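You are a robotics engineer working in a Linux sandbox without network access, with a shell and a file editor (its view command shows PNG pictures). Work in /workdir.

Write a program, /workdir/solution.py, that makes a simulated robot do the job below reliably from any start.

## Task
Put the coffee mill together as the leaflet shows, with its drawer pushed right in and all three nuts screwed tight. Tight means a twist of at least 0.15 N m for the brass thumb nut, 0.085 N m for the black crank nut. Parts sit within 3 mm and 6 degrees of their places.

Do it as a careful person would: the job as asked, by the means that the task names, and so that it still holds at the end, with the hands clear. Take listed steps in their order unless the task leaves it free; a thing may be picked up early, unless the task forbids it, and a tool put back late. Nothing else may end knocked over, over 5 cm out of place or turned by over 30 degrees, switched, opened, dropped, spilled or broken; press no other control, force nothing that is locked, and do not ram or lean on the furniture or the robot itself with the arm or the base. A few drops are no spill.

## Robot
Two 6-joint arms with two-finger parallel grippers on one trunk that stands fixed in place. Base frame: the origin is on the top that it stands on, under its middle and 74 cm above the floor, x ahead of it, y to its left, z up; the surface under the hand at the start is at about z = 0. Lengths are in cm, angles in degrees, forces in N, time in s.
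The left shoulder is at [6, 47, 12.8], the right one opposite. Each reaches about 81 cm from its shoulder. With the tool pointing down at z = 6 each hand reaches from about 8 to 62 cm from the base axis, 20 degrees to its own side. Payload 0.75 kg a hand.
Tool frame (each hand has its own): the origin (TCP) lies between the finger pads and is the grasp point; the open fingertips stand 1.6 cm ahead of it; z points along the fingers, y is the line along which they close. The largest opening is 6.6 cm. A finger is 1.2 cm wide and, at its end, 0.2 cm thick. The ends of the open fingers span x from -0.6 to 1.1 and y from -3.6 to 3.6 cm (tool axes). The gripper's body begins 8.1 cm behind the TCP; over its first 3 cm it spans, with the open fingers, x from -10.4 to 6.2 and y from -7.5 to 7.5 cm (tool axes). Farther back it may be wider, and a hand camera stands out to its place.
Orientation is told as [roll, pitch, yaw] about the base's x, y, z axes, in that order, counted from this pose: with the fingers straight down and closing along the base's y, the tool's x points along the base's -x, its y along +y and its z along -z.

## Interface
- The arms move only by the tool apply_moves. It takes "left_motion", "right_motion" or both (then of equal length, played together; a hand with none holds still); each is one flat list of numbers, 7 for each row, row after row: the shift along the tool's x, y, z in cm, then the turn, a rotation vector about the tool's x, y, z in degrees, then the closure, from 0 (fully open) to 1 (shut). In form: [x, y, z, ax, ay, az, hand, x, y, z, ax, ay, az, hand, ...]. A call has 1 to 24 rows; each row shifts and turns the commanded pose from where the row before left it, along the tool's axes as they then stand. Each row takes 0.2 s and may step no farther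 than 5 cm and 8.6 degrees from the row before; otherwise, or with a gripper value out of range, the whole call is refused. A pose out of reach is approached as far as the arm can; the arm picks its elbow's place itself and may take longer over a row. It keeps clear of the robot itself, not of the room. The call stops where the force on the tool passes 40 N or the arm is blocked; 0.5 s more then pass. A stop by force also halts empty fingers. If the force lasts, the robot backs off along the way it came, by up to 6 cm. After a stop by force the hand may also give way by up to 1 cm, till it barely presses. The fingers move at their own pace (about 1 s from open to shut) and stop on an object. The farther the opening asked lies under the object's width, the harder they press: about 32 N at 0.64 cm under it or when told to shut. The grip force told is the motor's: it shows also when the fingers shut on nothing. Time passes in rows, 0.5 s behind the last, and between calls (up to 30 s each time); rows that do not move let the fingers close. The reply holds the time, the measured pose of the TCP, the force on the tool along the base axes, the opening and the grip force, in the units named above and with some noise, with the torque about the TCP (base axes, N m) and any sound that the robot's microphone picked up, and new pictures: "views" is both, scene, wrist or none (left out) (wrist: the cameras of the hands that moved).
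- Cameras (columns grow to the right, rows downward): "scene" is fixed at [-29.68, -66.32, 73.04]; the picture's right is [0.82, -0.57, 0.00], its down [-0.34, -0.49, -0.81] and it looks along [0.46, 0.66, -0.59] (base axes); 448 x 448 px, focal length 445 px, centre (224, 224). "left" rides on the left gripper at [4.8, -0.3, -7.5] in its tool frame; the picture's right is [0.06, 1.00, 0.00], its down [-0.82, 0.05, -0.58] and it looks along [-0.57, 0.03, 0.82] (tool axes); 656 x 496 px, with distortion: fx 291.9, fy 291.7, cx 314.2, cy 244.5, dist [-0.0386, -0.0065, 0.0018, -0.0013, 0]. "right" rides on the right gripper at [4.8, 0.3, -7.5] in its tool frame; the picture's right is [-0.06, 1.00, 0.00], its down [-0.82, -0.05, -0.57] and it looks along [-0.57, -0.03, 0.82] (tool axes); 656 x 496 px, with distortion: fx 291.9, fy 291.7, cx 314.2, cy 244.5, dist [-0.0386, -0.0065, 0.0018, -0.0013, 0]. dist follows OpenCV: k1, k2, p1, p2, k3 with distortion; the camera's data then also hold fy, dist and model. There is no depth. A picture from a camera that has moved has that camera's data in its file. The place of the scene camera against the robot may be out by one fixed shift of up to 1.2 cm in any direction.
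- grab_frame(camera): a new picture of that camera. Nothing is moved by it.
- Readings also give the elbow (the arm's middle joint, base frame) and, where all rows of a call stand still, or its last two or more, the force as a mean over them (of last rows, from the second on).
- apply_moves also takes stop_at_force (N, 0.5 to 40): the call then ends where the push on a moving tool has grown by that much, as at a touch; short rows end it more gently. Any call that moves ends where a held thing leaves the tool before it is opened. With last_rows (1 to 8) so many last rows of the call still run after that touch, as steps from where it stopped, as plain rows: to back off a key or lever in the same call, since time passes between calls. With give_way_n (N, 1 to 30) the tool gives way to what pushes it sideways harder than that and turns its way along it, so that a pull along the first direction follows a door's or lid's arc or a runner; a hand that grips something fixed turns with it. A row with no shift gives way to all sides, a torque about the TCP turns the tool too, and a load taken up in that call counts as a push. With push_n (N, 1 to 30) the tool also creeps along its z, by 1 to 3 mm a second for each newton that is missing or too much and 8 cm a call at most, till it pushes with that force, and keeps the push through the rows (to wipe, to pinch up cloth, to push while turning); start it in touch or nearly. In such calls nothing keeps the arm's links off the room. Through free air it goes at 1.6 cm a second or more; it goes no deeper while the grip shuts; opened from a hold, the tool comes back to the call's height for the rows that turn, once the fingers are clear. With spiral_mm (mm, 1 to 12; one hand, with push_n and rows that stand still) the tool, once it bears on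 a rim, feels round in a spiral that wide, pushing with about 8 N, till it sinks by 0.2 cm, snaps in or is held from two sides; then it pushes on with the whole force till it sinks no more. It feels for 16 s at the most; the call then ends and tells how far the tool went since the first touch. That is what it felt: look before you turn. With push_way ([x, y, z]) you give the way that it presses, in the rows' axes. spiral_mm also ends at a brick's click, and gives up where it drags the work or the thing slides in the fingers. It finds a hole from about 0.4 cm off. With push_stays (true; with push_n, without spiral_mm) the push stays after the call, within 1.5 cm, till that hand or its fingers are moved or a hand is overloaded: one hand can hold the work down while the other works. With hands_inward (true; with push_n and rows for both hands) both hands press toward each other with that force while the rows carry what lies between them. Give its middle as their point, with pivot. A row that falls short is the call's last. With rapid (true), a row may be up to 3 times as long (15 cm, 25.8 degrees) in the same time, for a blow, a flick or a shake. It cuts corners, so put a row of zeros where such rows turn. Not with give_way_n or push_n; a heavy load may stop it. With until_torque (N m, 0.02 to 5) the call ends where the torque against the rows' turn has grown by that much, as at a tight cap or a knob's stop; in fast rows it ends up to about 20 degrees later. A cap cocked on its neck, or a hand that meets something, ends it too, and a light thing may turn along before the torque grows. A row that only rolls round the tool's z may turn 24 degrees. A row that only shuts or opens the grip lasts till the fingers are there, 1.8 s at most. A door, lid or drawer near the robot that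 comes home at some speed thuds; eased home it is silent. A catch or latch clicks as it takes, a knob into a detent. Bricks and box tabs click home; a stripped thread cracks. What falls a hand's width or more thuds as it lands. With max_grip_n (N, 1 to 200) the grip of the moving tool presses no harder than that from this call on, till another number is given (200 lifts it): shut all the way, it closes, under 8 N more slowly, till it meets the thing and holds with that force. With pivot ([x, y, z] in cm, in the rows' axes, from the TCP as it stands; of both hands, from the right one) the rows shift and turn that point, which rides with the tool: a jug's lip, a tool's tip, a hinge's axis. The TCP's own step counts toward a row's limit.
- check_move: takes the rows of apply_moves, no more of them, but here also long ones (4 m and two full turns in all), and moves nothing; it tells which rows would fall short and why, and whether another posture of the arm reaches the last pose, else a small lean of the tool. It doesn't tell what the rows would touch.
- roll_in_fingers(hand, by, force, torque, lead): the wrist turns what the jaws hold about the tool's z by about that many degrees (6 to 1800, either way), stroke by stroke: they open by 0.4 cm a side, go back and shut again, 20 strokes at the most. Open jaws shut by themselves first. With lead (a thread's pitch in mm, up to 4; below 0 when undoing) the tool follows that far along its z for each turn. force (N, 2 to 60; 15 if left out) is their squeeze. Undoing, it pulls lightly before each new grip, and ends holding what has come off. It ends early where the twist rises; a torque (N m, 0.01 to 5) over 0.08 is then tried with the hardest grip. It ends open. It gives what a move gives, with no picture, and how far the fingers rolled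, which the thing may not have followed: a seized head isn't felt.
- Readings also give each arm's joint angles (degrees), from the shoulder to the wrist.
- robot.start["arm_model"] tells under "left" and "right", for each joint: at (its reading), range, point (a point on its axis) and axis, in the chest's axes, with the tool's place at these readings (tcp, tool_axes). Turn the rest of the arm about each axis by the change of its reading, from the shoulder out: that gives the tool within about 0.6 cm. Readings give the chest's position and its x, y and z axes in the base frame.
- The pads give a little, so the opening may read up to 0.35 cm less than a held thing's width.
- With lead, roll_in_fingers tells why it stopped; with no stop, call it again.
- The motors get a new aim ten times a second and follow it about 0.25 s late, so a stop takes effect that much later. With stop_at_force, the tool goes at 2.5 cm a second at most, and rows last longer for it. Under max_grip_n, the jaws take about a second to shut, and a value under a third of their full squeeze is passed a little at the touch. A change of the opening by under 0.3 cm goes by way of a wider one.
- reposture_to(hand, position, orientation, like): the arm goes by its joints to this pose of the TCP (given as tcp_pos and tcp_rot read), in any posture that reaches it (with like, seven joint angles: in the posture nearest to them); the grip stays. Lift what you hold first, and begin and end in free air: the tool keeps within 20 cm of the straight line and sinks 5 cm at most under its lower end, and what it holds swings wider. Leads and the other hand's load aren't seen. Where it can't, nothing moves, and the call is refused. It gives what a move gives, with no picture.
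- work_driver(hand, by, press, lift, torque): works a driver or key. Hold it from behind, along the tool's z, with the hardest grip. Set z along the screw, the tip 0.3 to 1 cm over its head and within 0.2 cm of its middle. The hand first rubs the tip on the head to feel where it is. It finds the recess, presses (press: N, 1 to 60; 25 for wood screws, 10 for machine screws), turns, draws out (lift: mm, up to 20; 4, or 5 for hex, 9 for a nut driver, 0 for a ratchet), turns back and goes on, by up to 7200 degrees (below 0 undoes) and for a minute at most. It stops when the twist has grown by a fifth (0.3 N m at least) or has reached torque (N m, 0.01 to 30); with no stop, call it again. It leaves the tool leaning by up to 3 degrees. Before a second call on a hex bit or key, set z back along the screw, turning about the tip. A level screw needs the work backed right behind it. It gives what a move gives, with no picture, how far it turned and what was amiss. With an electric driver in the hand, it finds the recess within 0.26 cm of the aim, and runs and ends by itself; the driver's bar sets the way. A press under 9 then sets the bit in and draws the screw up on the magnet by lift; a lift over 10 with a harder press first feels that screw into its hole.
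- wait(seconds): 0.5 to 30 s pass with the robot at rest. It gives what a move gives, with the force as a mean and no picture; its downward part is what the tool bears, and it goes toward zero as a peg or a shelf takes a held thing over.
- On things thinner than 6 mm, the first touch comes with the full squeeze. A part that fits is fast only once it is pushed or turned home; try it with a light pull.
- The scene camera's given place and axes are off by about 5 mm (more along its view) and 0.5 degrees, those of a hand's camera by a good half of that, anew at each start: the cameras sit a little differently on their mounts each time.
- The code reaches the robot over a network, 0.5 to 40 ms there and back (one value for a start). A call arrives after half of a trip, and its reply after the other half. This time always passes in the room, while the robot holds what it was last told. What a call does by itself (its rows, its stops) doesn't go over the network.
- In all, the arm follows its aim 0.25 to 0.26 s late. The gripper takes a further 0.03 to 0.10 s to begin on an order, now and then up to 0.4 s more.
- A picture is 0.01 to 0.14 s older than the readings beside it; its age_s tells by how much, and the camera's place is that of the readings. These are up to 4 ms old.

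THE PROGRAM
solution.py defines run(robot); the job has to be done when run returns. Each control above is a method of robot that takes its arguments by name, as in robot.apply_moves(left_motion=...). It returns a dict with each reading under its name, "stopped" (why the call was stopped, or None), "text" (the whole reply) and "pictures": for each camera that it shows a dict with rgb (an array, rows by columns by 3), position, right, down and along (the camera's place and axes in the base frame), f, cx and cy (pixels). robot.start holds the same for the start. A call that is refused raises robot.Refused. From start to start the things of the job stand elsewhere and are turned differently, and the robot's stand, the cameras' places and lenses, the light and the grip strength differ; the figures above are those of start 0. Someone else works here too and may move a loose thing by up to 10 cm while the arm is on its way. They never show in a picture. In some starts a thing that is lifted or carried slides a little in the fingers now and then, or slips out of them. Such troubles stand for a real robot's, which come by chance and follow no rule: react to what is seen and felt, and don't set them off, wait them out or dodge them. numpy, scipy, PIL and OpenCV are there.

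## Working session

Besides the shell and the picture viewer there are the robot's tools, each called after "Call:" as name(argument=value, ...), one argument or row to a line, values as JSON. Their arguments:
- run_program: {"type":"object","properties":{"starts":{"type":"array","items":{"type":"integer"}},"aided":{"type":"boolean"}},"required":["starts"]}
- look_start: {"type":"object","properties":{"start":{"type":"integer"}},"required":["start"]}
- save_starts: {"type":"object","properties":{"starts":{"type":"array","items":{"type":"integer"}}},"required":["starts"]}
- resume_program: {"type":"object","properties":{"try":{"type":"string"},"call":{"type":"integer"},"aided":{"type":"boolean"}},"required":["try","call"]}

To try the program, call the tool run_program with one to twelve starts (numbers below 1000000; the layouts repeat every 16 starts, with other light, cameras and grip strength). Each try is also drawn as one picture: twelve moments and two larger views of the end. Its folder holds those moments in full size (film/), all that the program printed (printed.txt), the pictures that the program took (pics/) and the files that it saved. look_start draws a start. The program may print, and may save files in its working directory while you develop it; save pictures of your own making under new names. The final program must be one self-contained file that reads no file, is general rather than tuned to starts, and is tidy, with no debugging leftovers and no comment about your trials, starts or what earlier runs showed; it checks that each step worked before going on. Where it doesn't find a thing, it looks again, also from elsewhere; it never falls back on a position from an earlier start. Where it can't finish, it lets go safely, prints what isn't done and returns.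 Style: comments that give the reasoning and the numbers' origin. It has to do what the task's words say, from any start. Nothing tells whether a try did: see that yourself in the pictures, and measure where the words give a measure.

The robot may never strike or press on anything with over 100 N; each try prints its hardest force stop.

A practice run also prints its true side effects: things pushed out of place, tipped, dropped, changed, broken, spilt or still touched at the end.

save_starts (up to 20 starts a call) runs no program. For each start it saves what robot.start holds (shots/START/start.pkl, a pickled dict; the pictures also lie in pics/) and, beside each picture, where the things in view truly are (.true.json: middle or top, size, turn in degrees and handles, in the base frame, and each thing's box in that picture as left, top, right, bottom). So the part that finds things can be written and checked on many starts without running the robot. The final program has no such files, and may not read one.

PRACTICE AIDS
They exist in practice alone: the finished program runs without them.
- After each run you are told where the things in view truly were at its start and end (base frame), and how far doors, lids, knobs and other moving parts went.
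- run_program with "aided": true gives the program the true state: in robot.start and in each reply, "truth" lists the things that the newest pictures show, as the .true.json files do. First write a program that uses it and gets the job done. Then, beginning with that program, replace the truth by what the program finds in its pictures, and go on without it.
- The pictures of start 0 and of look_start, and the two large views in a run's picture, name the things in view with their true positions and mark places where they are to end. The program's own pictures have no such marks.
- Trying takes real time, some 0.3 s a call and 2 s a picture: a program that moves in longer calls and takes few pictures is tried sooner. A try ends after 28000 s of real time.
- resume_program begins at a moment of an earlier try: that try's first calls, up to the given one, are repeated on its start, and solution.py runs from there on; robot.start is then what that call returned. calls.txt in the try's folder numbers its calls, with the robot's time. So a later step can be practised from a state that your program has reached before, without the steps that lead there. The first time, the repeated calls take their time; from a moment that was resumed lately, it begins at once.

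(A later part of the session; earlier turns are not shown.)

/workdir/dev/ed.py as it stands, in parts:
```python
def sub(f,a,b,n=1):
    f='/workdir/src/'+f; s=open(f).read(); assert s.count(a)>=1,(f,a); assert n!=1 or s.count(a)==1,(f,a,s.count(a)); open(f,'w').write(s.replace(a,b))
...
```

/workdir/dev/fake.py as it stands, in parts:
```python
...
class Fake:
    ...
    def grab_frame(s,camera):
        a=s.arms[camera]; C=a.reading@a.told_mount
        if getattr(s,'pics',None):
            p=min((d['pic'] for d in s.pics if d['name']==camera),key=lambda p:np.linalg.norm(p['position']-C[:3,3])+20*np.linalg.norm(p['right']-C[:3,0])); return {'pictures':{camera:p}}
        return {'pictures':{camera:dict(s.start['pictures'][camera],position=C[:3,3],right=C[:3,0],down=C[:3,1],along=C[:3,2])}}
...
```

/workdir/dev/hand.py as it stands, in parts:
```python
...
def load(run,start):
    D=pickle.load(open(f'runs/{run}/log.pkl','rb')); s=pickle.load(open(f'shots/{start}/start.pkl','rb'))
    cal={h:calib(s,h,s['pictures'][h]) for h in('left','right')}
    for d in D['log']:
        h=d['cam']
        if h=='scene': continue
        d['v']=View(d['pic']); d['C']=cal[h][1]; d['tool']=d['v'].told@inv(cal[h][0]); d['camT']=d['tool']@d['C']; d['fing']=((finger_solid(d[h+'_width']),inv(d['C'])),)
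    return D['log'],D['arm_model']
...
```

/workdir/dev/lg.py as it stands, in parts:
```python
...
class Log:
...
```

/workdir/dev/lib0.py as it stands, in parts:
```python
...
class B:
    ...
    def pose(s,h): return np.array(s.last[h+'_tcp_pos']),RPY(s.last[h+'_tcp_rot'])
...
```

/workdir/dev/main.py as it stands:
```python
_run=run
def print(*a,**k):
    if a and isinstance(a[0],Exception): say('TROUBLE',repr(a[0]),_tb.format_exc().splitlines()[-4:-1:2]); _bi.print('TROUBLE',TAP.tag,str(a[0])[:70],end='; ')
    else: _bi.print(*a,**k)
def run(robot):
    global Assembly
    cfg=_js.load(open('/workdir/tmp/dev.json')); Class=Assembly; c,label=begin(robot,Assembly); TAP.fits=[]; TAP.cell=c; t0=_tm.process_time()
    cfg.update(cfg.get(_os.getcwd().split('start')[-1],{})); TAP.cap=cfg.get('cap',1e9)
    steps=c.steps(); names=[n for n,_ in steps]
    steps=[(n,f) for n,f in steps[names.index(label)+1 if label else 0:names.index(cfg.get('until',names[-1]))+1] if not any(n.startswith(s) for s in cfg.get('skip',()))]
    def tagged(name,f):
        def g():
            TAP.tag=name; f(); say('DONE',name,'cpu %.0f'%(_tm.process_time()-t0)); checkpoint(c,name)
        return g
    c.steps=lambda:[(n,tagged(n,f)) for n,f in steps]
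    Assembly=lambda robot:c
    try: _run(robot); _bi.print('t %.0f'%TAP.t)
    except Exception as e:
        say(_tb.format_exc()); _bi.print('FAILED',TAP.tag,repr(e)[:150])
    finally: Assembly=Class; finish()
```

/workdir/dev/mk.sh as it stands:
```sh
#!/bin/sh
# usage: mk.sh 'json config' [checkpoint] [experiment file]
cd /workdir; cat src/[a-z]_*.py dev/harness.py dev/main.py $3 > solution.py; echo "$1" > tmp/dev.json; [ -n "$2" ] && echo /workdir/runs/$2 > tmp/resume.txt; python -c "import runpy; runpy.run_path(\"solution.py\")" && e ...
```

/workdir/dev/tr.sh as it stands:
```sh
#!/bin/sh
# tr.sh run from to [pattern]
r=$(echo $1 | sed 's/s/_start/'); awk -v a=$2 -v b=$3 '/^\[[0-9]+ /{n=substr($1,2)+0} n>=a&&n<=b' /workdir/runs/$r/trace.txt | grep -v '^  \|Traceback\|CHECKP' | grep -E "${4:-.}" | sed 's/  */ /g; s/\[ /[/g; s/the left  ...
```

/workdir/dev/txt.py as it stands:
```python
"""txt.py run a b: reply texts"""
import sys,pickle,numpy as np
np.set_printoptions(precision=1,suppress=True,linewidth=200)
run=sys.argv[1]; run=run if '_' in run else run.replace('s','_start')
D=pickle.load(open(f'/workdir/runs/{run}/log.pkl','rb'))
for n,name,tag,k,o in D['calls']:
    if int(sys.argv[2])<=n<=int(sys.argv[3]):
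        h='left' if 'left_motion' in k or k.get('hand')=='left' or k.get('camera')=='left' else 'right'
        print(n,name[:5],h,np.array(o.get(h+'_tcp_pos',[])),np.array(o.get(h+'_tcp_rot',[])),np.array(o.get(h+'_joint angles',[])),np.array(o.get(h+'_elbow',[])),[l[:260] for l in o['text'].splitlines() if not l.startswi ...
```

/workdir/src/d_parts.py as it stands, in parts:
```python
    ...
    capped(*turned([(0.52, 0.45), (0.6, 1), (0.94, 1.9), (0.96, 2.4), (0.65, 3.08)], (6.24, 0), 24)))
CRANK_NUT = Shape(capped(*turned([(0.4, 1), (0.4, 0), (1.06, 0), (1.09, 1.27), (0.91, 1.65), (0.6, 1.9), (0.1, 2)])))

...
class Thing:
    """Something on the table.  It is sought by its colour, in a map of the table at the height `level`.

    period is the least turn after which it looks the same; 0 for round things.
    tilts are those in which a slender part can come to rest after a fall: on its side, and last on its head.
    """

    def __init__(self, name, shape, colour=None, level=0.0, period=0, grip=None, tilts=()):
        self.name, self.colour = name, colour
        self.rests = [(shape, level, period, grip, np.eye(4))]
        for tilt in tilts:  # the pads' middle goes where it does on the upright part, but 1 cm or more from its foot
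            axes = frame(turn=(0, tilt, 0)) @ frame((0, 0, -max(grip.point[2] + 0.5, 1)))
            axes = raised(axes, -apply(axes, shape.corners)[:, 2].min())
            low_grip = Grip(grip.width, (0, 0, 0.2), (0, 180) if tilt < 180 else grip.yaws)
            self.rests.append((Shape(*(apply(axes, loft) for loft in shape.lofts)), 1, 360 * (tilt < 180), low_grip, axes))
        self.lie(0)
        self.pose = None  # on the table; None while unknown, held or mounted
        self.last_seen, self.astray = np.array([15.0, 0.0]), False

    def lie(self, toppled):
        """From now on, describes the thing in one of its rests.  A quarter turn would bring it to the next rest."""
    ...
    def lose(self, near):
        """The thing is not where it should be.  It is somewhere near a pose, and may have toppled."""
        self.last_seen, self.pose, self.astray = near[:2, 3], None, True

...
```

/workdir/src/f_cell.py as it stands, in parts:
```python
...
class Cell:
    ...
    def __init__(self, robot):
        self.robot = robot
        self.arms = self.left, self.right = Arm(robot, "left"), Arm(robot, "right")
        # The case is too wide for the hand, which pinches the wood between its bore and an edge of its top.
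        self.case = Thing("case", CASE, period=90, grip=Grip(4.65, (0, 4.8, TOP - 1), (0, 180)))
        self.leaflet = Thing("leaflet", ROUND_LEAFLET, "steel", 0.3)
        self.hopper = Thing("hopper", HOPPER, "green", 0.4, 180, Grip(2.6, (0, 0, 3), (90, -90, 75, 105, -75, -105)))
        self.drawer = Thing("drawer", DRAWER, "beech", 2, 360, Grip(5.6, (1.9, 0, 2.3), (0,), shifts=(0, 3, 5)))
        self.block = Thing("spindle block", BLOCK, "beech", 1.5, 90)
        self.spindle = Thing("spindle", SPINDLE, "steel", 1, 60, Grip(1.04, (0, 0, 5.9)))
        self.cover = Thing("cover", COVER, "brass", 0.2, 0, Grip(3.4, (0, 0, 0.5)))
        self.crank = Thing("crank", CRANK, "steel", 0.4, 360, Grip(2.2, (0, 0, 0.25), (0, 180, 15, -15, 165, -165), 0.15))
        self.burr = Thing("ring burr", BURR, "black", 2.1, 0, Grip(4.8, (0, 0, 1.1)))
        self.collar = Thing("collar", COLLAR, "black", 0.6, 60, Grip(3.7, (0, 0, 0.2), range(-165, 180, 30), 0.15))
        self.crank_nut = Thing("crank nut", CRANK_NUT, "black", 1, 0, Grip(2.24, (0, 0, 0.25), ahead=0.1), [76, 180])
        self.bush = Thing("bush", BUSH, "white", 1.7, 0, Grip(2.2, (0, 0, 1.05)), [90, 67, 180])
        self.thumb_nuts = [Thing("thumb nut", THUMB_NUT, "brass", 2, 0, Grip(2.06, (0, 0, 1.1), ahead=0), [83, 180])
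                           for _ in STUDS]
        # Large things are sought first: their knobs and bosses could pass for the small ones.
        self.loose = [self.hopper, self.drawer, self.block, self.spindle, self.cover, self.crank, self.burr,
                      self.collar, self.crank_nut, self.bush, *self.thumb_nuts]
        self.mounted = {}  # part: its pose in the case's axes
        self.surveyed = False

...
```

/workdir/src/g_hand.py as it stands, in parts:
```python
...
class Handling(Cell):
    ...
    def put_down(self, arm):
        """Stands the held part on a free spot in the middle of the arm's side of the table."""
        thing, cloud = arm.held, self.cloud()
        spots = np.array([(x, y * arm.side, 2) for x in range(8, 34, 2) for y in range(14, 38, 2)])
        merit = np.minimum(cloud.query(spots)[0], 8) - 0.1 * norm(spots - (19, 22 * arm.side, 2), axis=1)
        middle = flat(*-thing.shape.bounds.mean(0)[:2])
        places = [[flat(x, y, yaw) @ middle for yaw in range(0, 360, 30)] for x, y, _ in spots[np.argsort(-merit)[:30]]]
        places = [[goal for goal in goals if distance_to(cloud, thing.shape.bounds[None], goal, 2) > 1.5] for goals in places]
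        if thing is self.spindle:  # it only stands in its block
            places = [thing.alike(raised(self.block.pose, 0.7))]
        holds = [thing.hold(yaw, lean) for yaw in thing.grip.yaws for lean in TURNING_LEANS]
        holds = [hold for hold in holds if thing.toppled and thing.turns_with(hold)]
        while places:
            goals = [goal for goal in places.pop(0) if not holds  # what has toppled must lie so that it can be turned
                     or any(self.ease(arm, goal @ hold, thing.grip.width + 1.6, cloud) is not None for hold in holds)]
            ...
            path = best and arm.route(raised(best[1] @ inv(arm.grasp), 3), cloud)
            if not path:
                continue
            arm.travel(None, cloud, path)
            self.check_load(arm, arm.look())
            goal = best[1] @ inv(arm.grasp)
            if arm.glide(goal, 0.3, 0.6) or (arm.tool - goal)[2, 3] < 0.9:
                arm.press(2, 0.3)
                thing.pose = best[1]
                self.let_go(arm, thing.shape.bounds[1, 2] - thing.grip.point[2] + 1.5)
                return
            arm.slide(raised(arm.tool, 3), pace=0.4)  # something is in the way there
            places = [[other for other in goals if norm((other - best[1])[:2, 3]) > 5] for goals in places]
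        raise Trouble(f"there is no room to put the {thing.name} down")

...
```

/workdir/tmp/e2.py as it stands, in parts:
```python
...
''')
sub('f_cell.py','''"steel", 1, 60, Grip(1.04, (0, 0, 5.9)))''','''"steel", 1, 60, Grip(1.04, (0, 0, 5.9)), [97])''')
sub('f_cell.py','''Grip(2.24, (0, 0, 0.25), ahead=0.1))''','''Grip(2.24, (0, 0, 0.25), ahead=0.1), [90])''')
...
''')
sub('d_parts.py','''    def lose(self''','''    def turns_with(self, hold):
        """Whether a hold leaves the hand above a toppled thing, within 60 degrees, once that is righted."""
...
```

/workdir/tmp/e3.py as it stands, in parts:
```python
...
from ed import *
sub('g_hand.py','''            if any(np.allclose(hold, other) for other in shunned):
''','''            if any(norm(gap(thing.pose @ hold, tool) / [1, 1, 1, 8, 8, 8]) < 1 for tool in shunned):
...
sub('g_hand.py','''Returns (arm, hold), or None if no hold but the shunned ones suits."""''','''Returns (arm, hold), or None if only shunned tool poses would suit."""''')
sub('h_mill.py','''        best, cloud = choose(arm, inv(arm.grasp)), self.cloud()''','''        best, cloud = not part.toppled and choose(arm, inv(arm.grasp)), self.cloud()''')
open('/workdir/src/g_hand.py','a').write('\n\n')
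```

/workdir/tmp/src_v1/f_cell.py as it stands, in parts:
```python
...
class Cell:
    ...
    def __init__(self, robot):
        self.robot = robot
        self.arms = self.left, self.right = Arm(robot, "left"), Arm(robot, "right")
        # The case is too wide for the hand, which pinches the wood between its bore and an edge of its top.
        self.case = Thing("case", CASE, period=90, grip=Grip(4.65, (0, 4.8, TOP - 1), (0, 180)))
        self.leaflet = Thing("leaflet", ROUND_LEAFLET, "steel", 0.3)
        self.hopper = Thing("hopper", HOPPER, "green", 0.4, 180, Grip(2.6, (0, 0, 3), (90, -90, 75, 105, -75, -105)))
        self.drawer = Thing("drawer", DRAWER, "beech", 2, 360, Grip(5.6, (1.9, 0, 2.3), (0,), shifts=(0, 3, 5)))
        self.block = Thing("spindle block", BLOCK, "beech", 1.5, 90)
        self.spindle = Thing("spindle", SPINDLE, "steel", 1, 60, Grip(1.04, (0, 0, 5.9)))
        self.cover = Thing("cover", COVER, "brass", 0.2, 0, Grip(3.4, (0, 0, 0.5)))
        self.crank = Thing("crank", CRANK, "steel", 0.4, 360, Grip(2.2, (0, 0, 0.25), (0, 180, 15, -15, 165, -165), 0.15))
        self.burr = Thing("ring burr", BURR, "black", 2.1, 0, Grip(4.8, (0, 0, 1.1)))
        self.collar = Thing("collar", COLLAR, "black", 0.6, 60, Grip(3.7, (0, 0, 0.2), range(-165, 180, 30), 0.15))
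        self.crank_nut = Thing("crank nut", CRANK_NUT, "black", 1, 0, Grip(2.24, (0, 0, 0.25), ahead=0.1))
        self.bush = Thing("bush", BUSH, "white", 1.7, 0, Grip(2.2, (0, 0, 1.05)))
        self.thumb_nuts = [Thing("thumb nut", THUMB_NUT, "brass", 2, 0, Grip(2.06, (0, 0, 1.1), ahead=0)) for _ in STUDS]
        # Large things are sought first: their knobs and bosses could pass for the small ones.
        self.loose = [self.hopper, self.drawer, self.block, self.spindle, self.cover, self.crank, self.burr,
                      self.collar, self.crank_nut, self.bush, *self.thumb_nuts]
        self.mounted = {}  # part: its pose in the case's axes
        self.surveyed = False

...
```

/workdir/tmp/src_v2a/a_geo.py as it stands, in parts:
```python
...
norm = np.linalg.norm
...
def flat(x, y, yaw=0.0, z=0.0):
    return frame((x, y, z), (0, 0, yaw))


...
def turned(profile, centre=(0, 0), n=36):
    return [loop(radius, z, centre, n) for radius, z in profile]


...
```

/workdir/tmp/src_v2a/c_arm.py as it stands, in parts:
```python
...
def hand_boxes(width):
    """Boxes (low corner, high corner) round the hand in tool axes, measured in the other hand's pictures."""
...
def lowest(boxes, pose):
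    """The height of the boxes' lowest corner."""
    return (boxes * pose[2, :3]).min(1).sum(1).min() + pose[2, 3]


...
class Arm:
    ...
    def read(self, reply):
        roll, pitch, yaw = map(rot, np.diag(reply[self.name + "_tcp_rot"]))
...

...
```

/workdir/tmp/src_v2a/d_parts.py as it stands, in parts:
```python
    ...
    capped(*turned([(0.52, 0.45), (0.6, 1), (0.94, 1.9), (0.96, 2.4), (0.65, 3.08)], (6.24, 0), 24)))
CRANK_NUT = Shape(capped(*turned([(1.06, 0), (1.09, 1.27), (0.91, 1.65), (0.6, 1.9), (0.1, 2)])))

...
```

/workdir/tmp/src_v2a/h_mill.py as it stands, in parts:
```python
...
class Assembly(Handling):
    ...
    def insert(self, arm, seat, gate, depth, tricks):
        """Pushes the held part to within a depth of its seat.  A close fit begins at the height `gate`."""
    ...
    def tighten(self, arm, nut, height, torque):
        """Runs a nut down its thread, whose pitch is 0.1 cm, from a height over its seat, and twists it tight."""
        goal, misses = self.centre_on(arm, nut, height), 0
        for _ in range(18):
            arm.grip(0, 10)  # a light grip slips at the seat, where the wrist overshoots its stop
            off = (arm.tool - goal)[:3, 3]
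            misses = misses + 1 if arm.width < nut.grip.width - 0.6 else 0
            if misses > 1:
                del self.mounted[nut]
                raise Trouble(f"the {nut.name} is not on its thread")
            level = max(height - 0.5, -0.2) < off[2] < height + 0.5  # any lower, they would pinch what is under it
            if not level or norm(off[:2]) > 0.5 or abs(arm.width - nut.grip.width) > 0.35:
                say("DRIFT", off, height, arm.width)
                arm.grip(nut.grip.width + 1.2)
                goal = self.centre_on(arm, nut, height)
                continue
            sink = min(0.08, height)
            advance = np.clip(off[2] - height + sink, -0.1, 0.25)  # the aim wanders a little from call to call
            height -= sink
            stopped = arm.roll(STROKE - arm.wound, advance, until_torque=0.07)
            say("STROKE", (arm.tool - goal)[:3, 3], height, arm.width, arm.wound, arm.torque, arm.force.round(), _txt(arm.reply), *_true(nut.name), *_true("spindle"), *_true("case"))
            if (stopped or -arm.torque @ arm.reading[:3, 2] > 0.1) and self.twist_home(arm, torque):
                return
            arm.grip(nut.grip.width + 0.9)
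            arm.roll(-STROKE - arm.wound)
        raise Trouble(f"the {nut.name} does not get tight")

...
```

```bash
cd /workdir && python dev/txt.py 037s128 196 205 | cut -c1-260; sh dev/tr.sh 037s138 846 862;  python dev/txt.py 037s138 851 860 | cut -c1-260; sh dev/tr.sh 037s131 612 660; python dev/txt.py 037s131 616 640 | cut -c1-250 | head -12;  python dev/show.py 037s128:197,206 037s138:852,861
```

```text
196 grab_ right [] [] [] [] ['taken']
197 apply right [  8.  -29.6   4.9] [  0.7 -30.8 -28.6] [107.9  -7.4   0.  142.6 -22.8  69.2 149. ] [  5.6 -44.9  43.6] []
198 apply right [  7.6 -29.6   4.3] [  1.  -31.3 -29.8] [108.8  -5.7   0.  142.6 -22.5  68.6 151.3] [  5.2 -44.4  43.6] []
199 apply right [  7.6 -29.6   3.7] [  0.9 -31.2 -29.6] [108.7  -4.7   0.  142.9 -22.7  67.2 151.6] [  4.8 -43.7  43.2] []
200 apply right [  7.6 -29.6   3.2] [  0.9 -31.2 -29.6] [108.7  -3.6   0.  143.3 -22.9  65.8 152.3] [  5.  -43.3  43. ] []
201 apply right [  7.6 -29.6   3. ] [  1.7 -31.2 -30.8] [108.9  -3.4   0.  143.4 -23.1  65.5 153.6] [  4.9 -43.3  43. ] []
202 apply right [  7.6 -29.6   3. ] [  1.8 -31.1 -30.9] [108.9  -3.5   0.  143.4 -23.1  65.5 153.7] [  4.9 -43.3  43. ] ['stops so far: 1, the hardest at 47 N', 'stopped in row 2 (right hand): the force on the tool passed its limit at 47 N (the readings are fr
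203 apply right [  7.6 -29.6   3. ] [  1.8 -31.1 -30.9] [108.9  -3.5   0.  143.4 -23.1  65.5 153.7] [  4.9 -43.3  43. ] ['stops so far: 1, the hardest at 47 N']
204 apply right [  7.6 -29.6   3. ] [  1.7 -31.1 -30.7] [108.8  -3.5   0.  143.4 -23.1  65.5 153.5] [  4.9 -43.3  43. ] ['stops so far: 1, the hardest at 47 N']
205 apply right [  7.7 -29.7   6. ] [  1.8 -31.4 -30.9] [108.9  -8.9   0.  141.4 -22.1  72.6 150.7] [  5.7 -45.7  43.4] ['stops so far: 1, the hardest at 47 N']
[846 798] glide -> False (0.3, 0.6) [-0.2 0.41 3.55 -4.56 -0.55 3.03] F [-5. -14. 21.] TRUE [8.5, -30.0] y-86 t83 z3.2
[851 802] check_load -> fit 0.70/164 [-0.01 0. 0.02 -0.01 0.03 0.18] w1.96 grasp [-0.43 0.01 1.72] TRUE [14.6, -30.5] y-119 t83 z2.6
[857 808] STOP the force on the tool passed its limit at 42 N (the readings are from after the stop); the commanded pose is now the me
[857 808] glide -> False (0.3, 0.6) [0.15 0.13 0.79 -0.58 0.76 0.77] F [2. 0. 2.] TRUE [14.8, -30.2] y-119 t84 z0.4
[858 810] press -> None {} (13.44 -29.48 2.19 y150.9 t51.2) F [1. -1. 10.] TRUE [14.8, -30.2] y-119 t84 z0.4 ['stops so far: 1, the hardest at 42 N']
[860 812] put_down right -> None
[861 812] PUT thumb nut 1 (14.23 -30.13 0.00 y-30.0 t0.0) TRUE [14.8, -30.2] y-118 t82 z-0.4
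851 grab_ right [] [] [] [] ['taken']
852 apply right [ 13.3 -27.9   3.4] [ -9.2  50.2 146.5] [105.9   8.2   0.  140.4 -40.   73.  -18.1] [  3.1 -37.1  41.5] []
853 apply right [ 13.2 -27.5   3. ] [ -9.8  50.  145.8] [105.9   9.4   0.  139.8 -40.2  72.4 -17.2] [  3.2 -36.5  41.5] []
854 apply right [ 13.3 -27.8   2.5] [ -9.6  49.9 145.9] [105.9  10.1   0.  140.4 -40.3  71.3 -16.4] [  3.1 -36.4  41.2] []
855 apply right [ 13.3 -27.7   2.1] [ -8.6  50.3 147.3] [105.9  11.2   0.  140.3 -40.8  70.7 -16.6] [  2.7 -35.6  41. ] []
856 apply right [ 13.4 -27.6   2. ] [ -8.   50.  148.1] [105.6  11.2   0.  140.3 -40.8  70.3 -17.2] [  2.8 -36.2  41.2] []
857 apply right [ 13.4 -27.6   1.9] [ -7.8  49.9 148.3] [105.5  11.2   0.  140.3 -40.8  70.2 -17.4] [  2.8 -36.2  41.2] ['stops so far: 1, the hardest at 42 N', 'stopped in row 2 (right hand): the force on the tool passed its limit at 42 N (the readings are fr
858 apply right [ 13.4 -27.6   1.9] [ -7.8  49.9 148.3] [105.5  11.2   0.  140.3 -40.8  70.2 -17.4] [  2.8 -36.2  41.2] ['stops so far: 1, the hardest at 42 N']
859 apply right [ 13.4 -27.6   2. ] [ -7.8  49.9 148.4] [105.5  11.2   0.  140.3 -40.8  70.2 -17.4] [  2.8 -36.2  41.2] ['stops so far: 1, the hardest at 42 N']
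860 apply right [ 13.5 -27.7   5.2] [ -8.5  50.2 147.6] [105.4   4.7   0.  139.7 -39.7  76.  -21.8] [  3.9 -39.   42.2] ['stops so far: 1, the hardest at 42 N']
[612 758] press -> None {} (23.92 -35.95 1.80 y-31.1 t0.5) F [1. 1. 5.] TRUE [24.1, -35.3] y69 t83 z-0.5 []
[614 762] put_down right -> None
[615 762] PUT thumb nut 1 (23.77 -35.87 0.00 y150.0 t0.0) TRUE [24.1, -35.2] y71 t83 z-0.6
[627 762] reach_for -> None
[630 763] reach_for -> right (-0.35 0.00 1.78 y180.0 t0.0)
[631 763] spot right thumb nut -> 0.12 (23.78 -35.74 -0.07 y149.1 t0.0) 0.73 TRUE [24.1, -35.2] y71 t83 z-0.6
[634 766] glide -> True (1.1, 1.5) [0.03 0.01 1.09 -0.01 -0.26 0.18] F [1. 1. 5.]
[635 766] spot right thumb nut -> 0.04 (23.75 -35.77 -0.03 y149.3 t0.0) 0.79 TRUE [24.1, -35.2] y71 t83 z-0.6
[639 770] glide -> True (0,) [-0.04 0.03 -0.03 0.25 0.36 -0.32] F [0. 0. 4.]
[642 772] check_load -> fit 0.76/171 [0.05 0. 0.03 0.04 1.04 0.06] w1.98 grasp [0.36 0. 1.76] TRUE [24.1, -35.3] y70 t83 z2.0
[642 772] pick -> True 1 TRUE [24.1, -35.3] y70 t83 z2.0
[645 774] check_load -> fit 0.75/169 [-0. 0. 0.01 0.03 0.13 -0.04] w1.98 grasp [0.36 0. 1.76] TRUE [24.1, -35.2] y70 t83 z2.6
[650 778] glide -> True (0.3, 0.6) [0.02 0.01 0.28 0.14 -0.14 -0.41] F [2. 0. 4.] TRUE [24.1, -35.3] y76 t79 z-0.5
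[651 780] press -> None {} (24.07 -36.04 1.89 y-30.7 t1.0) F [1. 1. 11.] TRUE [24.1, -35.3] y76 t80 z-0.6 []
[653 783] put_down right -> None
[654 783] PUT thumb nut 1 (23.77 -35.87 0.00 y150.0 t0.0) TRUE [24.1, -35.3] y71 t83 z-0.6
616 check right [] [] [] [] ['every row is in reach']
617 check right [] [] [] [] ['every row is in reach']
618 check right [] [] [] [] ['every row is in reach']
619 check right [] [] [] [] []
620 check right [] [] [] [] ['every row is in reach']
621 check right [] [] [] [] ['every row is in reach']
622 check right [] [] [] [] ['every row is in reach']
623 check right [] [] [] [] []
624 check right [] [] [] [] ['every row is in reach']
625 check right [] [] [] [] ['every row is in reach']
626 check right [] [] [] [] ['every row is in reach']
627 check right [] [] [] [] []Traceback (most recent call last):
  File "/workdir/dev/show.py", line 32, in <module>
    run,ns=a.split(':'); run=run if '_' in run else run.replace('s','_start'); ims+=show(run,[int(x) for x in ns.split(',')],zoom,sc,dot)
                                                                                    ~~~~^^^^^^^^^^^^^^^^^^^^^^^^^^^^^^^^^^^^^^^^^^^^^^^^^
  File "/workdir/dev/show.py", line 7, in show
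    d=D['log'][n] if n<0 else [e for e in D['log'] if e['n']==n][0]; n=d['n']; rgb=cv2.imdecode(d['pic']['rgb'],1)
                              ~~~~~~~~~~~~~~~~~~~~~~~~~~~~~~~~~~^^^
IndexError: list index out of range
```

View /workdir/tmp/m.png

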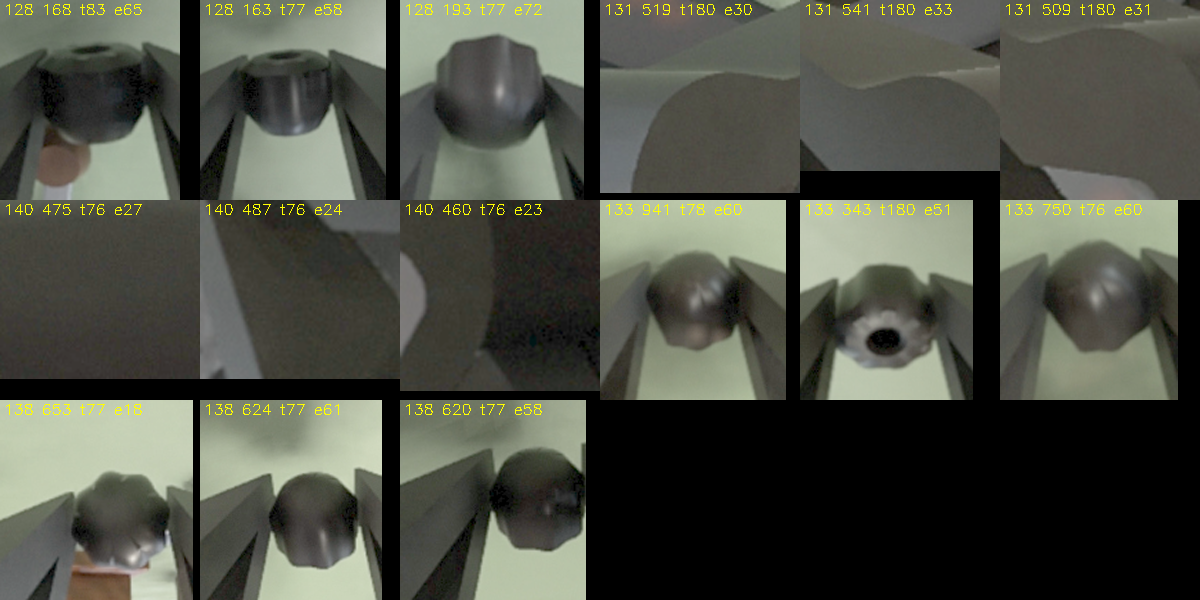

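```bash
cd /workdir/dev && cat > t59.py <<'P'
from lg import *
L=Log('037_start128'); a=L.arms['right']; print(a.limits)
for run,n in (('037_start128',202),('037_start138',857),('037_start138',846),('036_start140',402)):
    L=Log(run); a=L.arms['right']; a.errors=[d for d in L.log if d['name']=='right'][-1]['errors']
    c=[c for c in L.calls if c[0]==n][0]; a.read(c[4]); B=hand_boxes(a.width)
    print(run,n,a.joints.round(1),a.errors.round(1),[round(lowest(B[k:k+1],a.tool),1) for k in range(len(B))])
L=Log('037_start131')
print([c[4]['text'] for c in L.calls if c[0]==619])
import glob
for f in sorted(glob.glob('/workdir/runs/035*'))[:12]:
    D=pickle.load(open(f+'/log.pkl','rb')); print(f[-3:],[max(c[4][s+'_joint angles'][3] for c in D['calls'] if s+'_joint angles' in c[4]) for s in ('left','right')],end=' ')
P
python t59.py; cd ..; python dev/show.py -n 037s128:196,206
```

```text
[[-175.  175.]
 [-104.   70.]
 [   2.  178.]
 [-175.  175.]
 [-105.  126.]
 [-175.  175.]]
037_start128 202 [108.9  -3.5 143.4 -23.1  65.5 153.7] [-0.7 -0.2 -0.   0.5  0.7  0.4  0.  -0.  -0. ] [np.float64(1.3), np.float64(1.9), np.float64(2.3), np.float64(3.6), np.float64(1.2), np.float64(1.8), np.float64(2.2), np.float64(3.5), np.float64(8.6), np.float64(6.8), np.float64(5.8), np.float64(12.9), np.float64(10.3)]
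037_start138 857 [105.5  11.3 140.4 -40.9  70.1 -17.3] [-1.6 -0.2  0.2  4.1  2.5 -4.   0.  -0.1 -0. ] [np.float64(0.8), np.float64(1.1), np.float64(0.9), np.float64(1.4), np.float64(0.8), np.float64(1.1), np.float64(0.9), np.float64(1.4), np.float64(5.4), np.float64(4.5), np.float64(9.1), np.float64(-0.1), np.float64(6.2)]
037_start138 846 [132.    1.9 146.  -42.7  73.  -25.3] [-1.6 -0.2  0.2  4.1  2.5 -4.   0.  -0.1 -0. ] [np.float64(3.7), np.float64(3.9), np.float64(3.7), np.float64(4.1), np.float64(3.5), np.float64(3.7), np.float64(3.5), np.float64(3.8), np.float64(7.6), np.float64(7.0), np.float64(11.6), np.float64(2.3), np.float64(8.6)]
036_start140 402 [ 45.5 -11.  142.7   4.3  58.6  -0.8] [ 1.1  0.5 -0.1 -3.6  2.1  2.1  0.   0.   0. ] [np.float64(2.1), np.float64(2.9), np.float64(3.5), np.float64(5.4), np.float64(2.1), np.float64(2.9), np.float64(3.4), np.float64(5.4), np.float64(11.1), np.float64(10.9), np.float64(11.3), np.float64(10.8), np.float64(13.3)]
["right hand would fall short: row 23, 24 (row 23: the arm would meet the robot's body; short by 0.6 cm and 0.0 degrees; no clear posture reaches the last pose from here; it does with the tool turned by [-9.0, 5.0, -10.0] degrees about the base axes)"]
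106 [149.7, 149.1] 107 [143.6, 149.2] 108 [143.4, 144.5] 109 [148.6, 149.4] 110 [147.3, 144.2] 111 [147.1, 149.7] 116 [145.2, 148.5] 119 [134.7, 148.4] 121 [148.8, 148.2] 123 [143.8, 149.9] 125 [148.7, 149.5] 127 [147.1, 149.3] 
```

```bash
cd /workdir && cat > solution.py <<'P'
import cv2
def run(robot):
    ims=[robot.grab_frame(camera=c)['pictures'][c]['rgb'] for c in ('scene','right')]
    cv2.imwrite('/workdir/tmp/m.png',cv2.hconcat([cv2.resize(ims[0],(744,744),interpolation=cv2.INTER_CUBIC),cv2.resize(ims[1],(984,744))])[...,::-1])
    cv2.imwrite('both.png',cv2.hconcat([cv2.resize(ims[0],(744,744),interpolation=cv2.INTER_CUBIC),cv2.resize(ims[1],(984,744))])[...,::-1])
P
sed -i "/workdir\/tmp/d" solution.py; sed -n 200,203p runs/037_start128/calls.txt | cut -c1-150
```

```text
200 231.9 s apply_moves
201 232.8 s apply_moves
202 233.8 s apply_moves
203 235.3 s apply_moves
```

Call:
resume_program(
  try="037_start128",
  call=202,
)

```text
start 128: the program ran to its end; ended at 234 s after 2 calls; force stops 1, the hardest at 47 N; side effects: mill cap is still touched; mill crank is still touched; picture: runs/038_start128/film.png
truly, at the start (base frame, cm): small grounds drawer middle [9.1, 15.6, 2.4], turned -88.0 degrees; steel burr spindle middle [1.5, 29.5, 6.6], turned -79.0 degrees; grey ring burr middle [12.3, 27.6, 1.1], turned -86.0 degrees; green iron hopper middle [27.8, 21.8, 2.0], turned -92.0 degrees; white bearing bush middle [14.3, -25.2, 1.0], turned -126.0 degrees; brass hopper cover middle [23.4, -15.8, 0.6], turned -102.0 degrees; black notched collar middle [18.8, -30.9, 0.5], turned -74.0 degrees; balanced steel crank middle [13.9, -15.5, 1.6], turned -98.0 degrees; brass thumb nut middle [8.4, -8.2, 1.3], turned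 -90.0 degrees; brass thumb nut middle [-2.2, -17.1, 1.3], turned -64.0 degrees; leaflet middle [41.2, -26.6, 13.3], turned -93.0 degrees; cherry mill case middle [18.5, 2.0, 5.9], turned -90.0 degrees
truly, at the end (base frame, cm): small grounds drawer middle [9.1, 15.6, 2.4], turned -88.0 degrees; steel burr spindle middle [1.5, 29.5, 6.6], turned -79.0 degrees; grey ring burr middle [12.3, 27.6, 1.1], turned -86.0 degrees; green iron hopper middle [27.8, 21.8, 2.0], turned -92.0 degrees; white bearing bush middle [14.3, -25.2, 1.0], turned -126.0 degrees; brass hopper cover middle [23.4, -15.8, 0.6], turned -102.0 degrees; black notched collar middle [18.8, -30.9, 0.5], turned -74.0 degrees; balanced steel crank middle [9.8, -21.9, 1.6], turned -106.0 degrees; brass thumb nut middle [8.4, -8.2, 1.3], turned -90.0 degrees; brass thumb nut middle [-2.2, -17.1, 1.3], turned -64.0 degrees; black crank nut middle [8.0, -30.0, 1.8], turned 92.0 degrees; leaflet middle [41.2, -26.6, 13.3], turned -93.0 degrees; cherry mill case middle [18.5, 2.0, 5.9], turned -90.0 degrees; beech spindle block middle [1.5, 29.5, 0.9], turned -79.0 degrees
```

```bash
cd /workdir && python - <<'P'
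import sys; sys.path.insert(0,'dev')
from ed import *
sub('d_parts.py','''turned([(0.4, 1), (0.4, 0), (1.06, 0),''','''turned([(1.06, 0),''')
sub('f_cell.py','''ahead=0.1), [76, 180])''','''ahead=0.1))''')
sub('f_cell.py','''ahead=0), [83, 180])''','''ahead=0), [90, 83, 180])''')
sub('d_parts.py','''    tilts are those in which a slender part can come to rest after a fall: on its side, and last on its head.
''','''    tilts are those in which a slender part can rest after a fall: level on its side, aslant, and on its head.
''')
sub('d_parts.py','''        self.last_seen, self.astray = np.array([15.0, 0.0]), False
''','''        self.last_seen, self.astray = np.array([15.0, 0.0]), False
        self.put_at = []  # where it has been set aside before
''')
sub('g_hand.py','''        middle = flat(*-thing.shape.bounds.mean(0)[:2])
''','''        merit -= 3 * sum(norm(spots - spot, axis=1) < 5 for spot in thing.put_at)  # those have not served
        middle = flat(*-thing.shape.bounds.mean(0)[:2])
''')
sub('g_hand.py','''                thing.pose = best[1]
''','''                thing.pose = best[1]
                thing.put_at.append(thing.pose[:3, 3])
''')
sub('h_mill.py','''                del self.mounted[nut]
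''','''                del self.mounted[nut]
                nut.lose(arm.tool)
''')
P
sed -n '/def put_down/,/def check_hold/p' src/g_hand.py; cd dev; timeout 500 python t38.py 3 2>&1 | tail -3
```

```text
    def put_down(self, arm):
        """Stands the held part on a free spot in the middle of the arm's side of the table."""
        thing, cloud = arm.held, self.cloud()
        spots = np.array([(x, y * arm.side, 2) for x in range(8, 34, 2) for y in range(14, 38, 2)])
        merit = np.minimum(cloud.query(spots)[0], 8) - 0.1 * norm(spots - (19, 22 * arm.side, 2), axis=1)
        merit -= 3 * sum(norm(spots - spot, axis=1) < 5 for spot in thing.put_at)  # those have not served
        middle = flat(*-thing.shape.bounds.mean(0)[:2])
        places = [[flat(x, y, yaw) @ middle for yaw in range(0, 360, 30)] for x, y, _ in spots[np.argsort(-merit)[:30]]]
        places = [[goal for goal in goals if distance_to(cloud, thing.shape.bounds[None], goal, 2) > 1.5] for goals in places]
        if thing is self.spindle:  # it only stands in its block
            places = [thing.alike(raised(self.block.pose, 0.7))]
        holds = [thing.hold(yaw, lean) for yaw in thing.grip.yaws for lean in TURNING_LEANS]
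        holds = [hold for hold in holds if thing.toppled and thing.turns_with(hold)]
        while places:
            goals = [goal for goal in places.pop(0) if not holds  # what has toppled must lie so that it can be turned
                     or any(self.ease(arm, goal @ hold, thing.grip.width + 1.6, cloud) is not None for hold in holds)]
            best = self.chooser(thing, goals, 3)(arm, inv(arm.grasp))
            path = best and arm.route(raised(best[1] @ inv(arm.grasp), 3), cloud)
            if not path:
                continue
            arm.travel(None, cloud, path)
            self.check_load(arm, arm.look())
            goal = best[1] @ inv(arm.grasp)
            if arm.glide(goal, 0.3, 0.6) or (arm.tool - goal)[2, 3] < 0.9:
                arm.press(2, 0.3)
                thing.pose = best[1]
                thing.put_at.append(thing.pose[:3, 3])
                self.let_go(arm, thing.shape.bounds[1, 2] - thing.grip.point[2] + 1.5)
                return
            arm.slide(raised(arm.tool, 3), pace=0.4)  # something is in the way there
            places = [[other for other in goals if norm((other - best[1])[:2, 3]) > 5] for goals in places]
        raise Trouble(f"there is no room to put the {thing.name} down")

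    def check_hold(self, arm):

 3 2: case [  1.   2. -20.] drawer:l15 case [-1. -4. 20.] spindle:l24 thumb nut:r12 crank nut:r12 cpu 12
```

```bash
cd /workdir && sh dev/mk.sh '{"cap":3300,"drop":["thumb nut","bush"]}' '' dev/e10.py
```

```text
built
```

Call:
run_program(
  starts=[131,138,144,146,149,151],
  aided=true,
)

```text
start 131: the program ran to its end; ended at 1656 s after 1350 calls; force stops 0; side effects: none; picture: runs/039_start131/film.png
truly, at the start (base frame, cm): small grounds drawer middle [2.5, 19.9, 2.4], turned -91.0 degrees; steel burr spindle middle [3.5, 32.4, 6.6], turned -118.0 degrees; grey ring burr middle [13.7, 27.5, 1.1], turned -81.0 degrees; green iron hopper middle [27.1, 21.5, 2.0], turned -69.0 degrees; white bearing bush middle [14.3, -26.9, 1.0], turned -66.0 degrees; brass hopper cover middle [20.3, -15.2, 0.6], turned -97.0 degrees; black notched collar middle [20.4, -27.1, 0.5], turned -70.0 degrees; balanced steel crank middle [8.2, -14.9, 1.6], turned -86.0 degrees; brass thumb nut middle [0.3, -16.4, 1.3], turned -70.0 degrees; black crank nut middle [14.5, -31.7, 1.0], turned -100.0 degrees; leaflet middle [40.4, -25.0, 13.3], turned -87.0 degrees; beech spindle block middle [3.5, 32.4, 0.9], turned -118.0 degrees
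truly, at the end (base frame, cm): small grounds drawer middle [15.4, 0.6, 3.6], turned -91.0 degrees; green iron hopper middle [17.9, 0.5, 12.0], turned 134.0 degrees; brass hopper cover middle [17.9, 0.5, 14.6], turned -70.0 degrees; black notched collar middle [18.0, 0.6, 15.7], turned -96.0 degrees; balanced steel crank middle [17.9, -0.4, 17.6], turned -96.0 degrees; brass thumb nut middle [12.4, 6.2, 11.8], turned 20.0 degrees; brass thumb nut middle [23.4, -5.2, 11.8], turned -158.0 degrees; black crank nut middle [18.0, 0.6, 18.2], turned 35.0 degrees; leaflet middle [40.4, -25.0, 13.3], turned -87.0 degrees; beech spindle block middle [3.5, 32.5, 0.9], turned -118.0 degrees
TROUBLE first thumb nut the thumb nut has left the fingers; TROUBLE first thumb nut the thumb nut has left the fingers; TROUBLE second thumb nut the right arm can't go straight to [  1.9 -16.1  16.7]; TROUBLE second thumb nut the thumb nut has left the fingers; TROUBLE bush the bush has left the fingers; The mill is put together.
t 1656

start 138: the program ran to its end; ended at 650 s after 626 calls; force stops 0; side effects: none; picture: runs/039_start138/film.png
truly, at the start (base frame, cm): small grounds drawer middle [9.8, 18.4, 2.4], turned -101.0 degrees; steel burr spindle middle [0.0, 31.0, 6.6], turned -92.0 degrees; grey ring burr middle [8.6, 28.4, 1.1], turned -94.0 degrees; green iron hopper middle [24.8, 21.9, 2.0], turned -98.0 degrees; white bearing bush middle [25.3, -27.2, 1.0], turned -113.0 degrees; brass hopper cover middle [36.3, -2.5, 0.6], turned -111.0 degrees; black notched collar middle [25.1, -15.7, 0.5], turned -101.0 degrees; balanced steel crank middle [14.0, -18.2, 1.6], turned -95.0 degrees; brass thumb nut middle [1.9, -7.5, 1.3], turned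 -65.0 degrees; brass thumb nut middle [0.9, -16.3, 1.3], turned -61.0 degrees; black crank nut middle [9.8, -31.6, 1.0], turned -85.0 degrees; leaflet middle [40.8, -31.3, 13.3], turned -93.0 degrees; cherry mill case middle [18.5, 2.0, 5.9], turned -90.0 degrees
truly, at the end (base frame, cm): small grounds drawer middle [15.5, -0.1, 3.6], turned -90.0 degrees; steel burr spindle middle [18.5, 0.3, 12.4], turned 86.0 degrees; grey ring burr middle [18.0, -0.2, 9.7], turned -111.0 degrees; green iron hopper middle [18.7, 0.5, 12.5], turned 140.0 degrees; white bearing bush middle [25.3, -27.2, 1.0], turned -113.0 degrees; brass hopper cover middle [36.3, -2.5, 0.6], turned -111.0 degrees; black notched collar middle [25.1, -15.7, 0.5], turned -101.0 degrees; balanced steel crank middle [14.0, -18.2, 1.6], turned -95.0 degrees; brass thumb nut middle [8.6, -20.2, 1.3], turned -120.0 degrees; brass thumb nut middle [0.9, -16.3, 1.3], turned -61.0 degrees; black crank nut middle [9.8, -31.6, 1.0], turned -85.0 degrees; leaflet middle [40.8, -31.3, 13.3], turned -93.0 degrees; beech spindle block middle [0.0, 31.1, 0.9], turned -92.0 degrees
TROUBLE hopper the hopper has left the fingers; TROUBLE first thumb nut the thumb nut has left the fingers; TROUBLE first thumb nut the mill is not where it was; TROUBLE first thumb nut the thumb nut lay wrong in the fingers; TROUBLE first thumb nut the mill is not where it was; TROUBLE first thumb nut the thumb nut lay wrong in the fingers; TROUBLE first thumb nut the mill is not where it was; Not done: first thumb nut, second thumb nut, bush, cover, collar, crank, crank nut, hands clear
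t 650

start 144: the program ran to its end; ended at 541 s after 467 calls; force stops 0; side effects: none; picture: runs/039_start144/film.png
truly, at the start (base frame, cm): small grounds drawer middle [9.1, 15.6, 2.4], turned -88.0 degrees; steel burr spindle middle [1.5, 29.5, 6.6], turned -79.0 degrees; grey ring burr middle [12.3, 27.6, 1.1], turned -86.0 degrees; green iron hopper middle [27.8, 21.8, 2.0], turned -92.0 degrees; white bearing bush middle [14.3, -25.2, 1.0], turned -126.0 degrees; brass hopper cover middle [23.4, -15.8, 0.6], turned -102.0 degrees; black notched collar middle [18.8, -30.9, 0.5], turned -74.0 degrees; balanced steel crank middle [13.9, -15.5, 1.6], turned -98.0 degrees; brass thumb nut middle [8.4, -8.2, 1.3], turned -90.0 degrees; brass thumb nut middle [-2.2, -17.1, 1.3], turned -64.0 degrees; black crank nut middle [2.6, -12.1, 1.0], turned -107.0 degrees; leaflet middle [41.2, -26.6, 13.3], turned -93.0 degrees; cherry mill case middle [18.5, 2.0, 5.9], turned -90.0 degrees
truly, at the end (base frame, cm): small grounds drawer middle [16.1, 0.0, 3.6], turned -90.0 degrees; steel burr spindle middle [18.5, -0.1, 12.2], turned 29.0 degrees; grey ring burr middle [18.5, 0.0, 9.7], turned -89.0 degrees; green iron hopper middle [18.5, 0.0, 12.0], turned 135.0 degrees; white bearing bush middle [14.3, -25.2, 1.0], turned -126.0 degrees; brass hopper cover middle [23.4, -15.8, 0.6], turned -102.0 degrees; black notched collar middle [18.8, -30.9, 0.5], turned -74.0 degrees; balanced steel crank middle [13.9, -15.5, 1.6], turned -98.0 degrees; brass thumb nut middle [11.2, -9.0, 1.0], turned -119.0 degrees; brass thumb nut middle [-2.2, -17.1, 1.3], turned -64.0 degrees; black crank nut middle [2.6, -12.1, 1.0], turned -107.0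 degrees; leaflet middle [41.2, -26.6, 13.3], turned -93.0 degrees; beech spindle block middle [1.5, 29.6, 0.9], turned -79.0 degrees
TROUBLE first thumb nut the thumb nut has left the fingers; TROUBLE first thumb nut the thumb nut could not be picked up; TROUBLE first thumb nut the thumb nut could not be picked up; TROUBLE first thumb nut the thumb nut could not be picked up; TROUBLE first thumb nut the thumb nut could not be picked up; TROUBLE first thumb nut the thumb nut could not be picked up; Not done: first thumb nut, second thumb nut, bush, cover, collar, crank, crank nut, hands clear
t 541

start 146: the program ran to its end; ended at 1465 s after 1173 calls; force stops 0; side effects: none; picture: runs/039_start146/film.png
truly, at the start (base frame, cm): small grounds drawer middle [12.5, 11.9, 2.4], turned -85.0 degrees; steel burr spindle middle [4.1, 23.8, 6.6], turned -113.0 degrees; grey ring burr middle [25.4, 14.4, 1.1], turned -57.0 degrees; green iron hopper middle [38.1, 8.9, 2.0], turned -70.0 degrees; white bearing bush middle [2.5, -23.0, 1.0], turned -126.0 degrees; brass hopper cover middle [23.8, -19.0, 0.6], turned -105.0 degrees; black notched collar middle [23.4, -31.6, 0.5], turned -65.0 degrees; balanced steel crank middle [9.7, -19.9, 1.6], turned -76.0 degrees; brass thumb nut middle [6.6, -5.8, 1.3], turned -68.0 degrees; brass thumb nut middle [-2.9, -23.2, 1.3], turned -85.0 degrees; black crank nut middle [4.9, -29.9, 1.0], turned -62.0 degrees; leaflet middle [41.1, -27.5, 13.3], turned -91.0 degrees
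truly, at the end (base frame, cm): small grounds drawer middle [15.4, -1.0, 3.6], turned -93.0 degrees; steel burr spindle middle [17.9, -1.1, 12.2], turned -93.0 degrees; grey ring burr middle [17.8, -1.2, 9.7], turned -75.0 degrees; green iron hopper middle [17.9, -1.1, 12.0], turned 132.0 degrees; white bearing bush middle [7.7, -20.4, 1.1], turned -146.0 degrees; brass hopper cover middle [23.8, -19.0, 0.6], turned -105.0 degrees; black notched collar middle [23.4, -31.6, 0.5], turned -65.0 degrees; balanced steel crank middle [9.7, -19.9, 1.6], turned -76.0 degrees; brass thumb nut middle [12.6, 4.8, 11.8], turned -81.0 degrees; brass thumb nut middle [23.2, -7.0, 11.8], turned 44.0 degrees; black crank nut middle [4.9, -29.9, 1.0], turned -62.0 degrees; leaflet middle [41.1, -27.5, 13.3], turned -91.0 degrees; beech spindle block middle [4.1, 23.9, 0.9], turned -113.0 degrees
TROUBLE drawer right in the drawer does not go right in; TROUBLE first thumb nut the thumb nut has left the fingers; TROUBLE second thumb nut the thumb nut has left the fingers; TROUBLE second thumb nut stopped in row 7 (right hand): the held thing left the tool; the comma; TROUBLE second thumb nut the thumb nut has left the fingers; TROUBLE bush the bush has left the fingers; TROUBLE bush the bush could not be picked up; TROUBLE bush the bush could not be picked up; TROUBLE bush the bush could not be picked up; TROUBLE bush the bush could not be picked up; TROUBLE bush the bush could not be picked up; Not done: bush, cover, collar, crank, crank nut, hands clear
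t 1465

start 149: the program ran to its end; ended at 1221 s after 920 calls; force stops 0; side effects: none; picture: runs/039_start149/film.png
truly, at the start (base frame, cm): small grounds drawer middle [13.4, 17.6, 2.4], turned -92.0 degrees; steel burr spindle middle [6.0, 34.6, 6.6], turned -58.0 degrees; grey ring burr middle [20.0, 29.2, 1.1], turned -60.0 degrees; green iron hopper middle [37.1, 13.5, 2.0], turned -57.0 degrees; white bearing bush middle [5.2, -25.1, 1.0], turned -109.0 degrees; brass hopper cover middle [19.8, -15.0, 0.6], turned -101.0 degrees; black notched collar middle [21.4, -30.6, 0.5], turned -115.0 degrees; balanced steel crank middle [9.2, -15.8, 1.6], turned -111.0 degrees; brass thumb nut middle [1.1, -8.9, 1.3], turned -82.0 degrees; brass thumb nut middle [-3.6, -15.8, 1.3], turned -87.0 degrees; black crank nut middle [9.2, -31.5, 1.0], turned -80.0 degrees; leaflet middle [41.3, -21.9, 13.3], turned -87.0 degrees; beech spindle block middle [6.0, 34.6, 0.9], turned -58.0 degrees
truly, at the end (base frame, cm): small grounds drawer middle [15.5, -0.1, 3.6], turned -91.0 degrees; steel burr spindle middle [17.9, -0.1, 12.2], turned -129.0 degrees; grey ring burr middle [17.9, -0.1, 9.7], turned -88.0 degrees; green iron hopper middle [17.9, -0.1, 12.0], turned -45.0 degrees; white bearing bush middle [5.2, -33.7, 1.1], turned 178.0 degrees; brass hopper cover middle [19.8, -15.0, 0.6], turned -101.0 degrees; black notched collar middle [21.4, -30.6, 0.5], turned -115.0 degrees; balanced steel crank middle [9.2, -15.8, 1.6], turned -111.0 degrees; brass thumb nut middle [12.4, 5.5, 11.8], turned -66.0 degrees; brass thumb nut middle [23.5, -5.8, 11.8], turned 56.0 degrees; black crank nut middle [9.2, -31.5, 1.0], turned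 -80.0 degrees; leaflet middle [41.3, -21.9, 13.3], turned -87.0 degrees; beech spindle block middle [6.1, 34.6, 0.9], turned -58.0 degrees
TROUBLE first thumb nut the thumb nut has left the fingers; TROUBLE second thumb nut the thumb nut has left the fingers; TROUBLE bush the bush has left the fingers; TROUBLE bush the bush could not be picked up; TROUBLE bush the bush could not be picked up; TROUBLE bush the bush could not be picked up; TROUBLE bush the bush could not be picked up; TROUBLE bush the bush could not be picked up; Not done: bush, cover, collar, crank, crank nut, hands clear
t 1221

start 151: the program ran to its end; ended at 1514 s after 1224 calls; force stops 0; side effects: none; picture: runs/039_start151/film.png
truly, at the start (base frame, cm): small grounds drawer middle [8.5, 13.4, 2.4], turned -105.0 degrees; steel burr spindle middle [-1.2, 24.5, 6.6], turned -82.0 degrees; grey ring burr middle [23.1, 17.6, 1.1], turned -91.0 degrees; green iron hopper middle [34.9, 6.2, 2.0], turned -84.0 degrees; white bearing bush middle [-0.2, -26.0, 1.0], turned -73.0 degrees; brass hopper cover middle [23.6, -18.7, 0.6], turned -89.0 degrees; black notched collar middle [19.5, -30.8, 0.5], turned -76.0 degrees; balanced steel crank middle [15.1, -20.3, 1.6], turned -100.0 degrees; brass thumb nut middle [6.5, -5.8, 1.3], turned -89.0 degrees; brass thumb nut middle [7.1, -27.2, 1.3], turned -122.0 degrees; black crank nut middle [4.6, -19.3, 1.0], turned -69.0 degrees; leaflet middle [42.1, -33.1, 13.3], turned -88.0 degrees; cherry mill case middle [18.5, -3.0, 5.9], turned -90.0 degrees
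truly, at the end (base frame, cm): small grounds drawer middle [15.5, -0.8, 3.6], turned -91.0 degrees; green iron hopper middle [17.9, -0.8, 12.0], turned 134.0 degrees; brass hopper cover middle [17.9, -0.8, 14.6], turned -74.0 degrees; black notched collar middle [18.0, -0.7, 15.7], turned -37.0 degrees; balanced steel crank middle [17.8, -1.7, 17.7], turned -97.0 degrees; brass thumb nut middle [12.5, 4.9, 11.8], turned 1.0 degrees; brass thumb nut middle [23.5, -6.5, 11.8], turned -126.0 degrees; black crank nut middle [17.9, -0.7, 18.2], turned -81.0 degrees; leaflet middle [42.1, -33.1, 13.3], turned -88.0 degrees; beech spindle block middle [-1.2, 24.7, 0.9], turned -82.0 degrees
TROUBLE hopper stopped in row 8 (left hand): the held thing left the tool; the comman; TROUBLE hopper the hopper has left the fingers; TROUBLE first thumb nut the thumb nut has left the fingers; TROUBLE second thumb nut the thumb nut has left the fingers; TROUBLE bush the bush has left the fingers; The mill is put together.
t 1514
```

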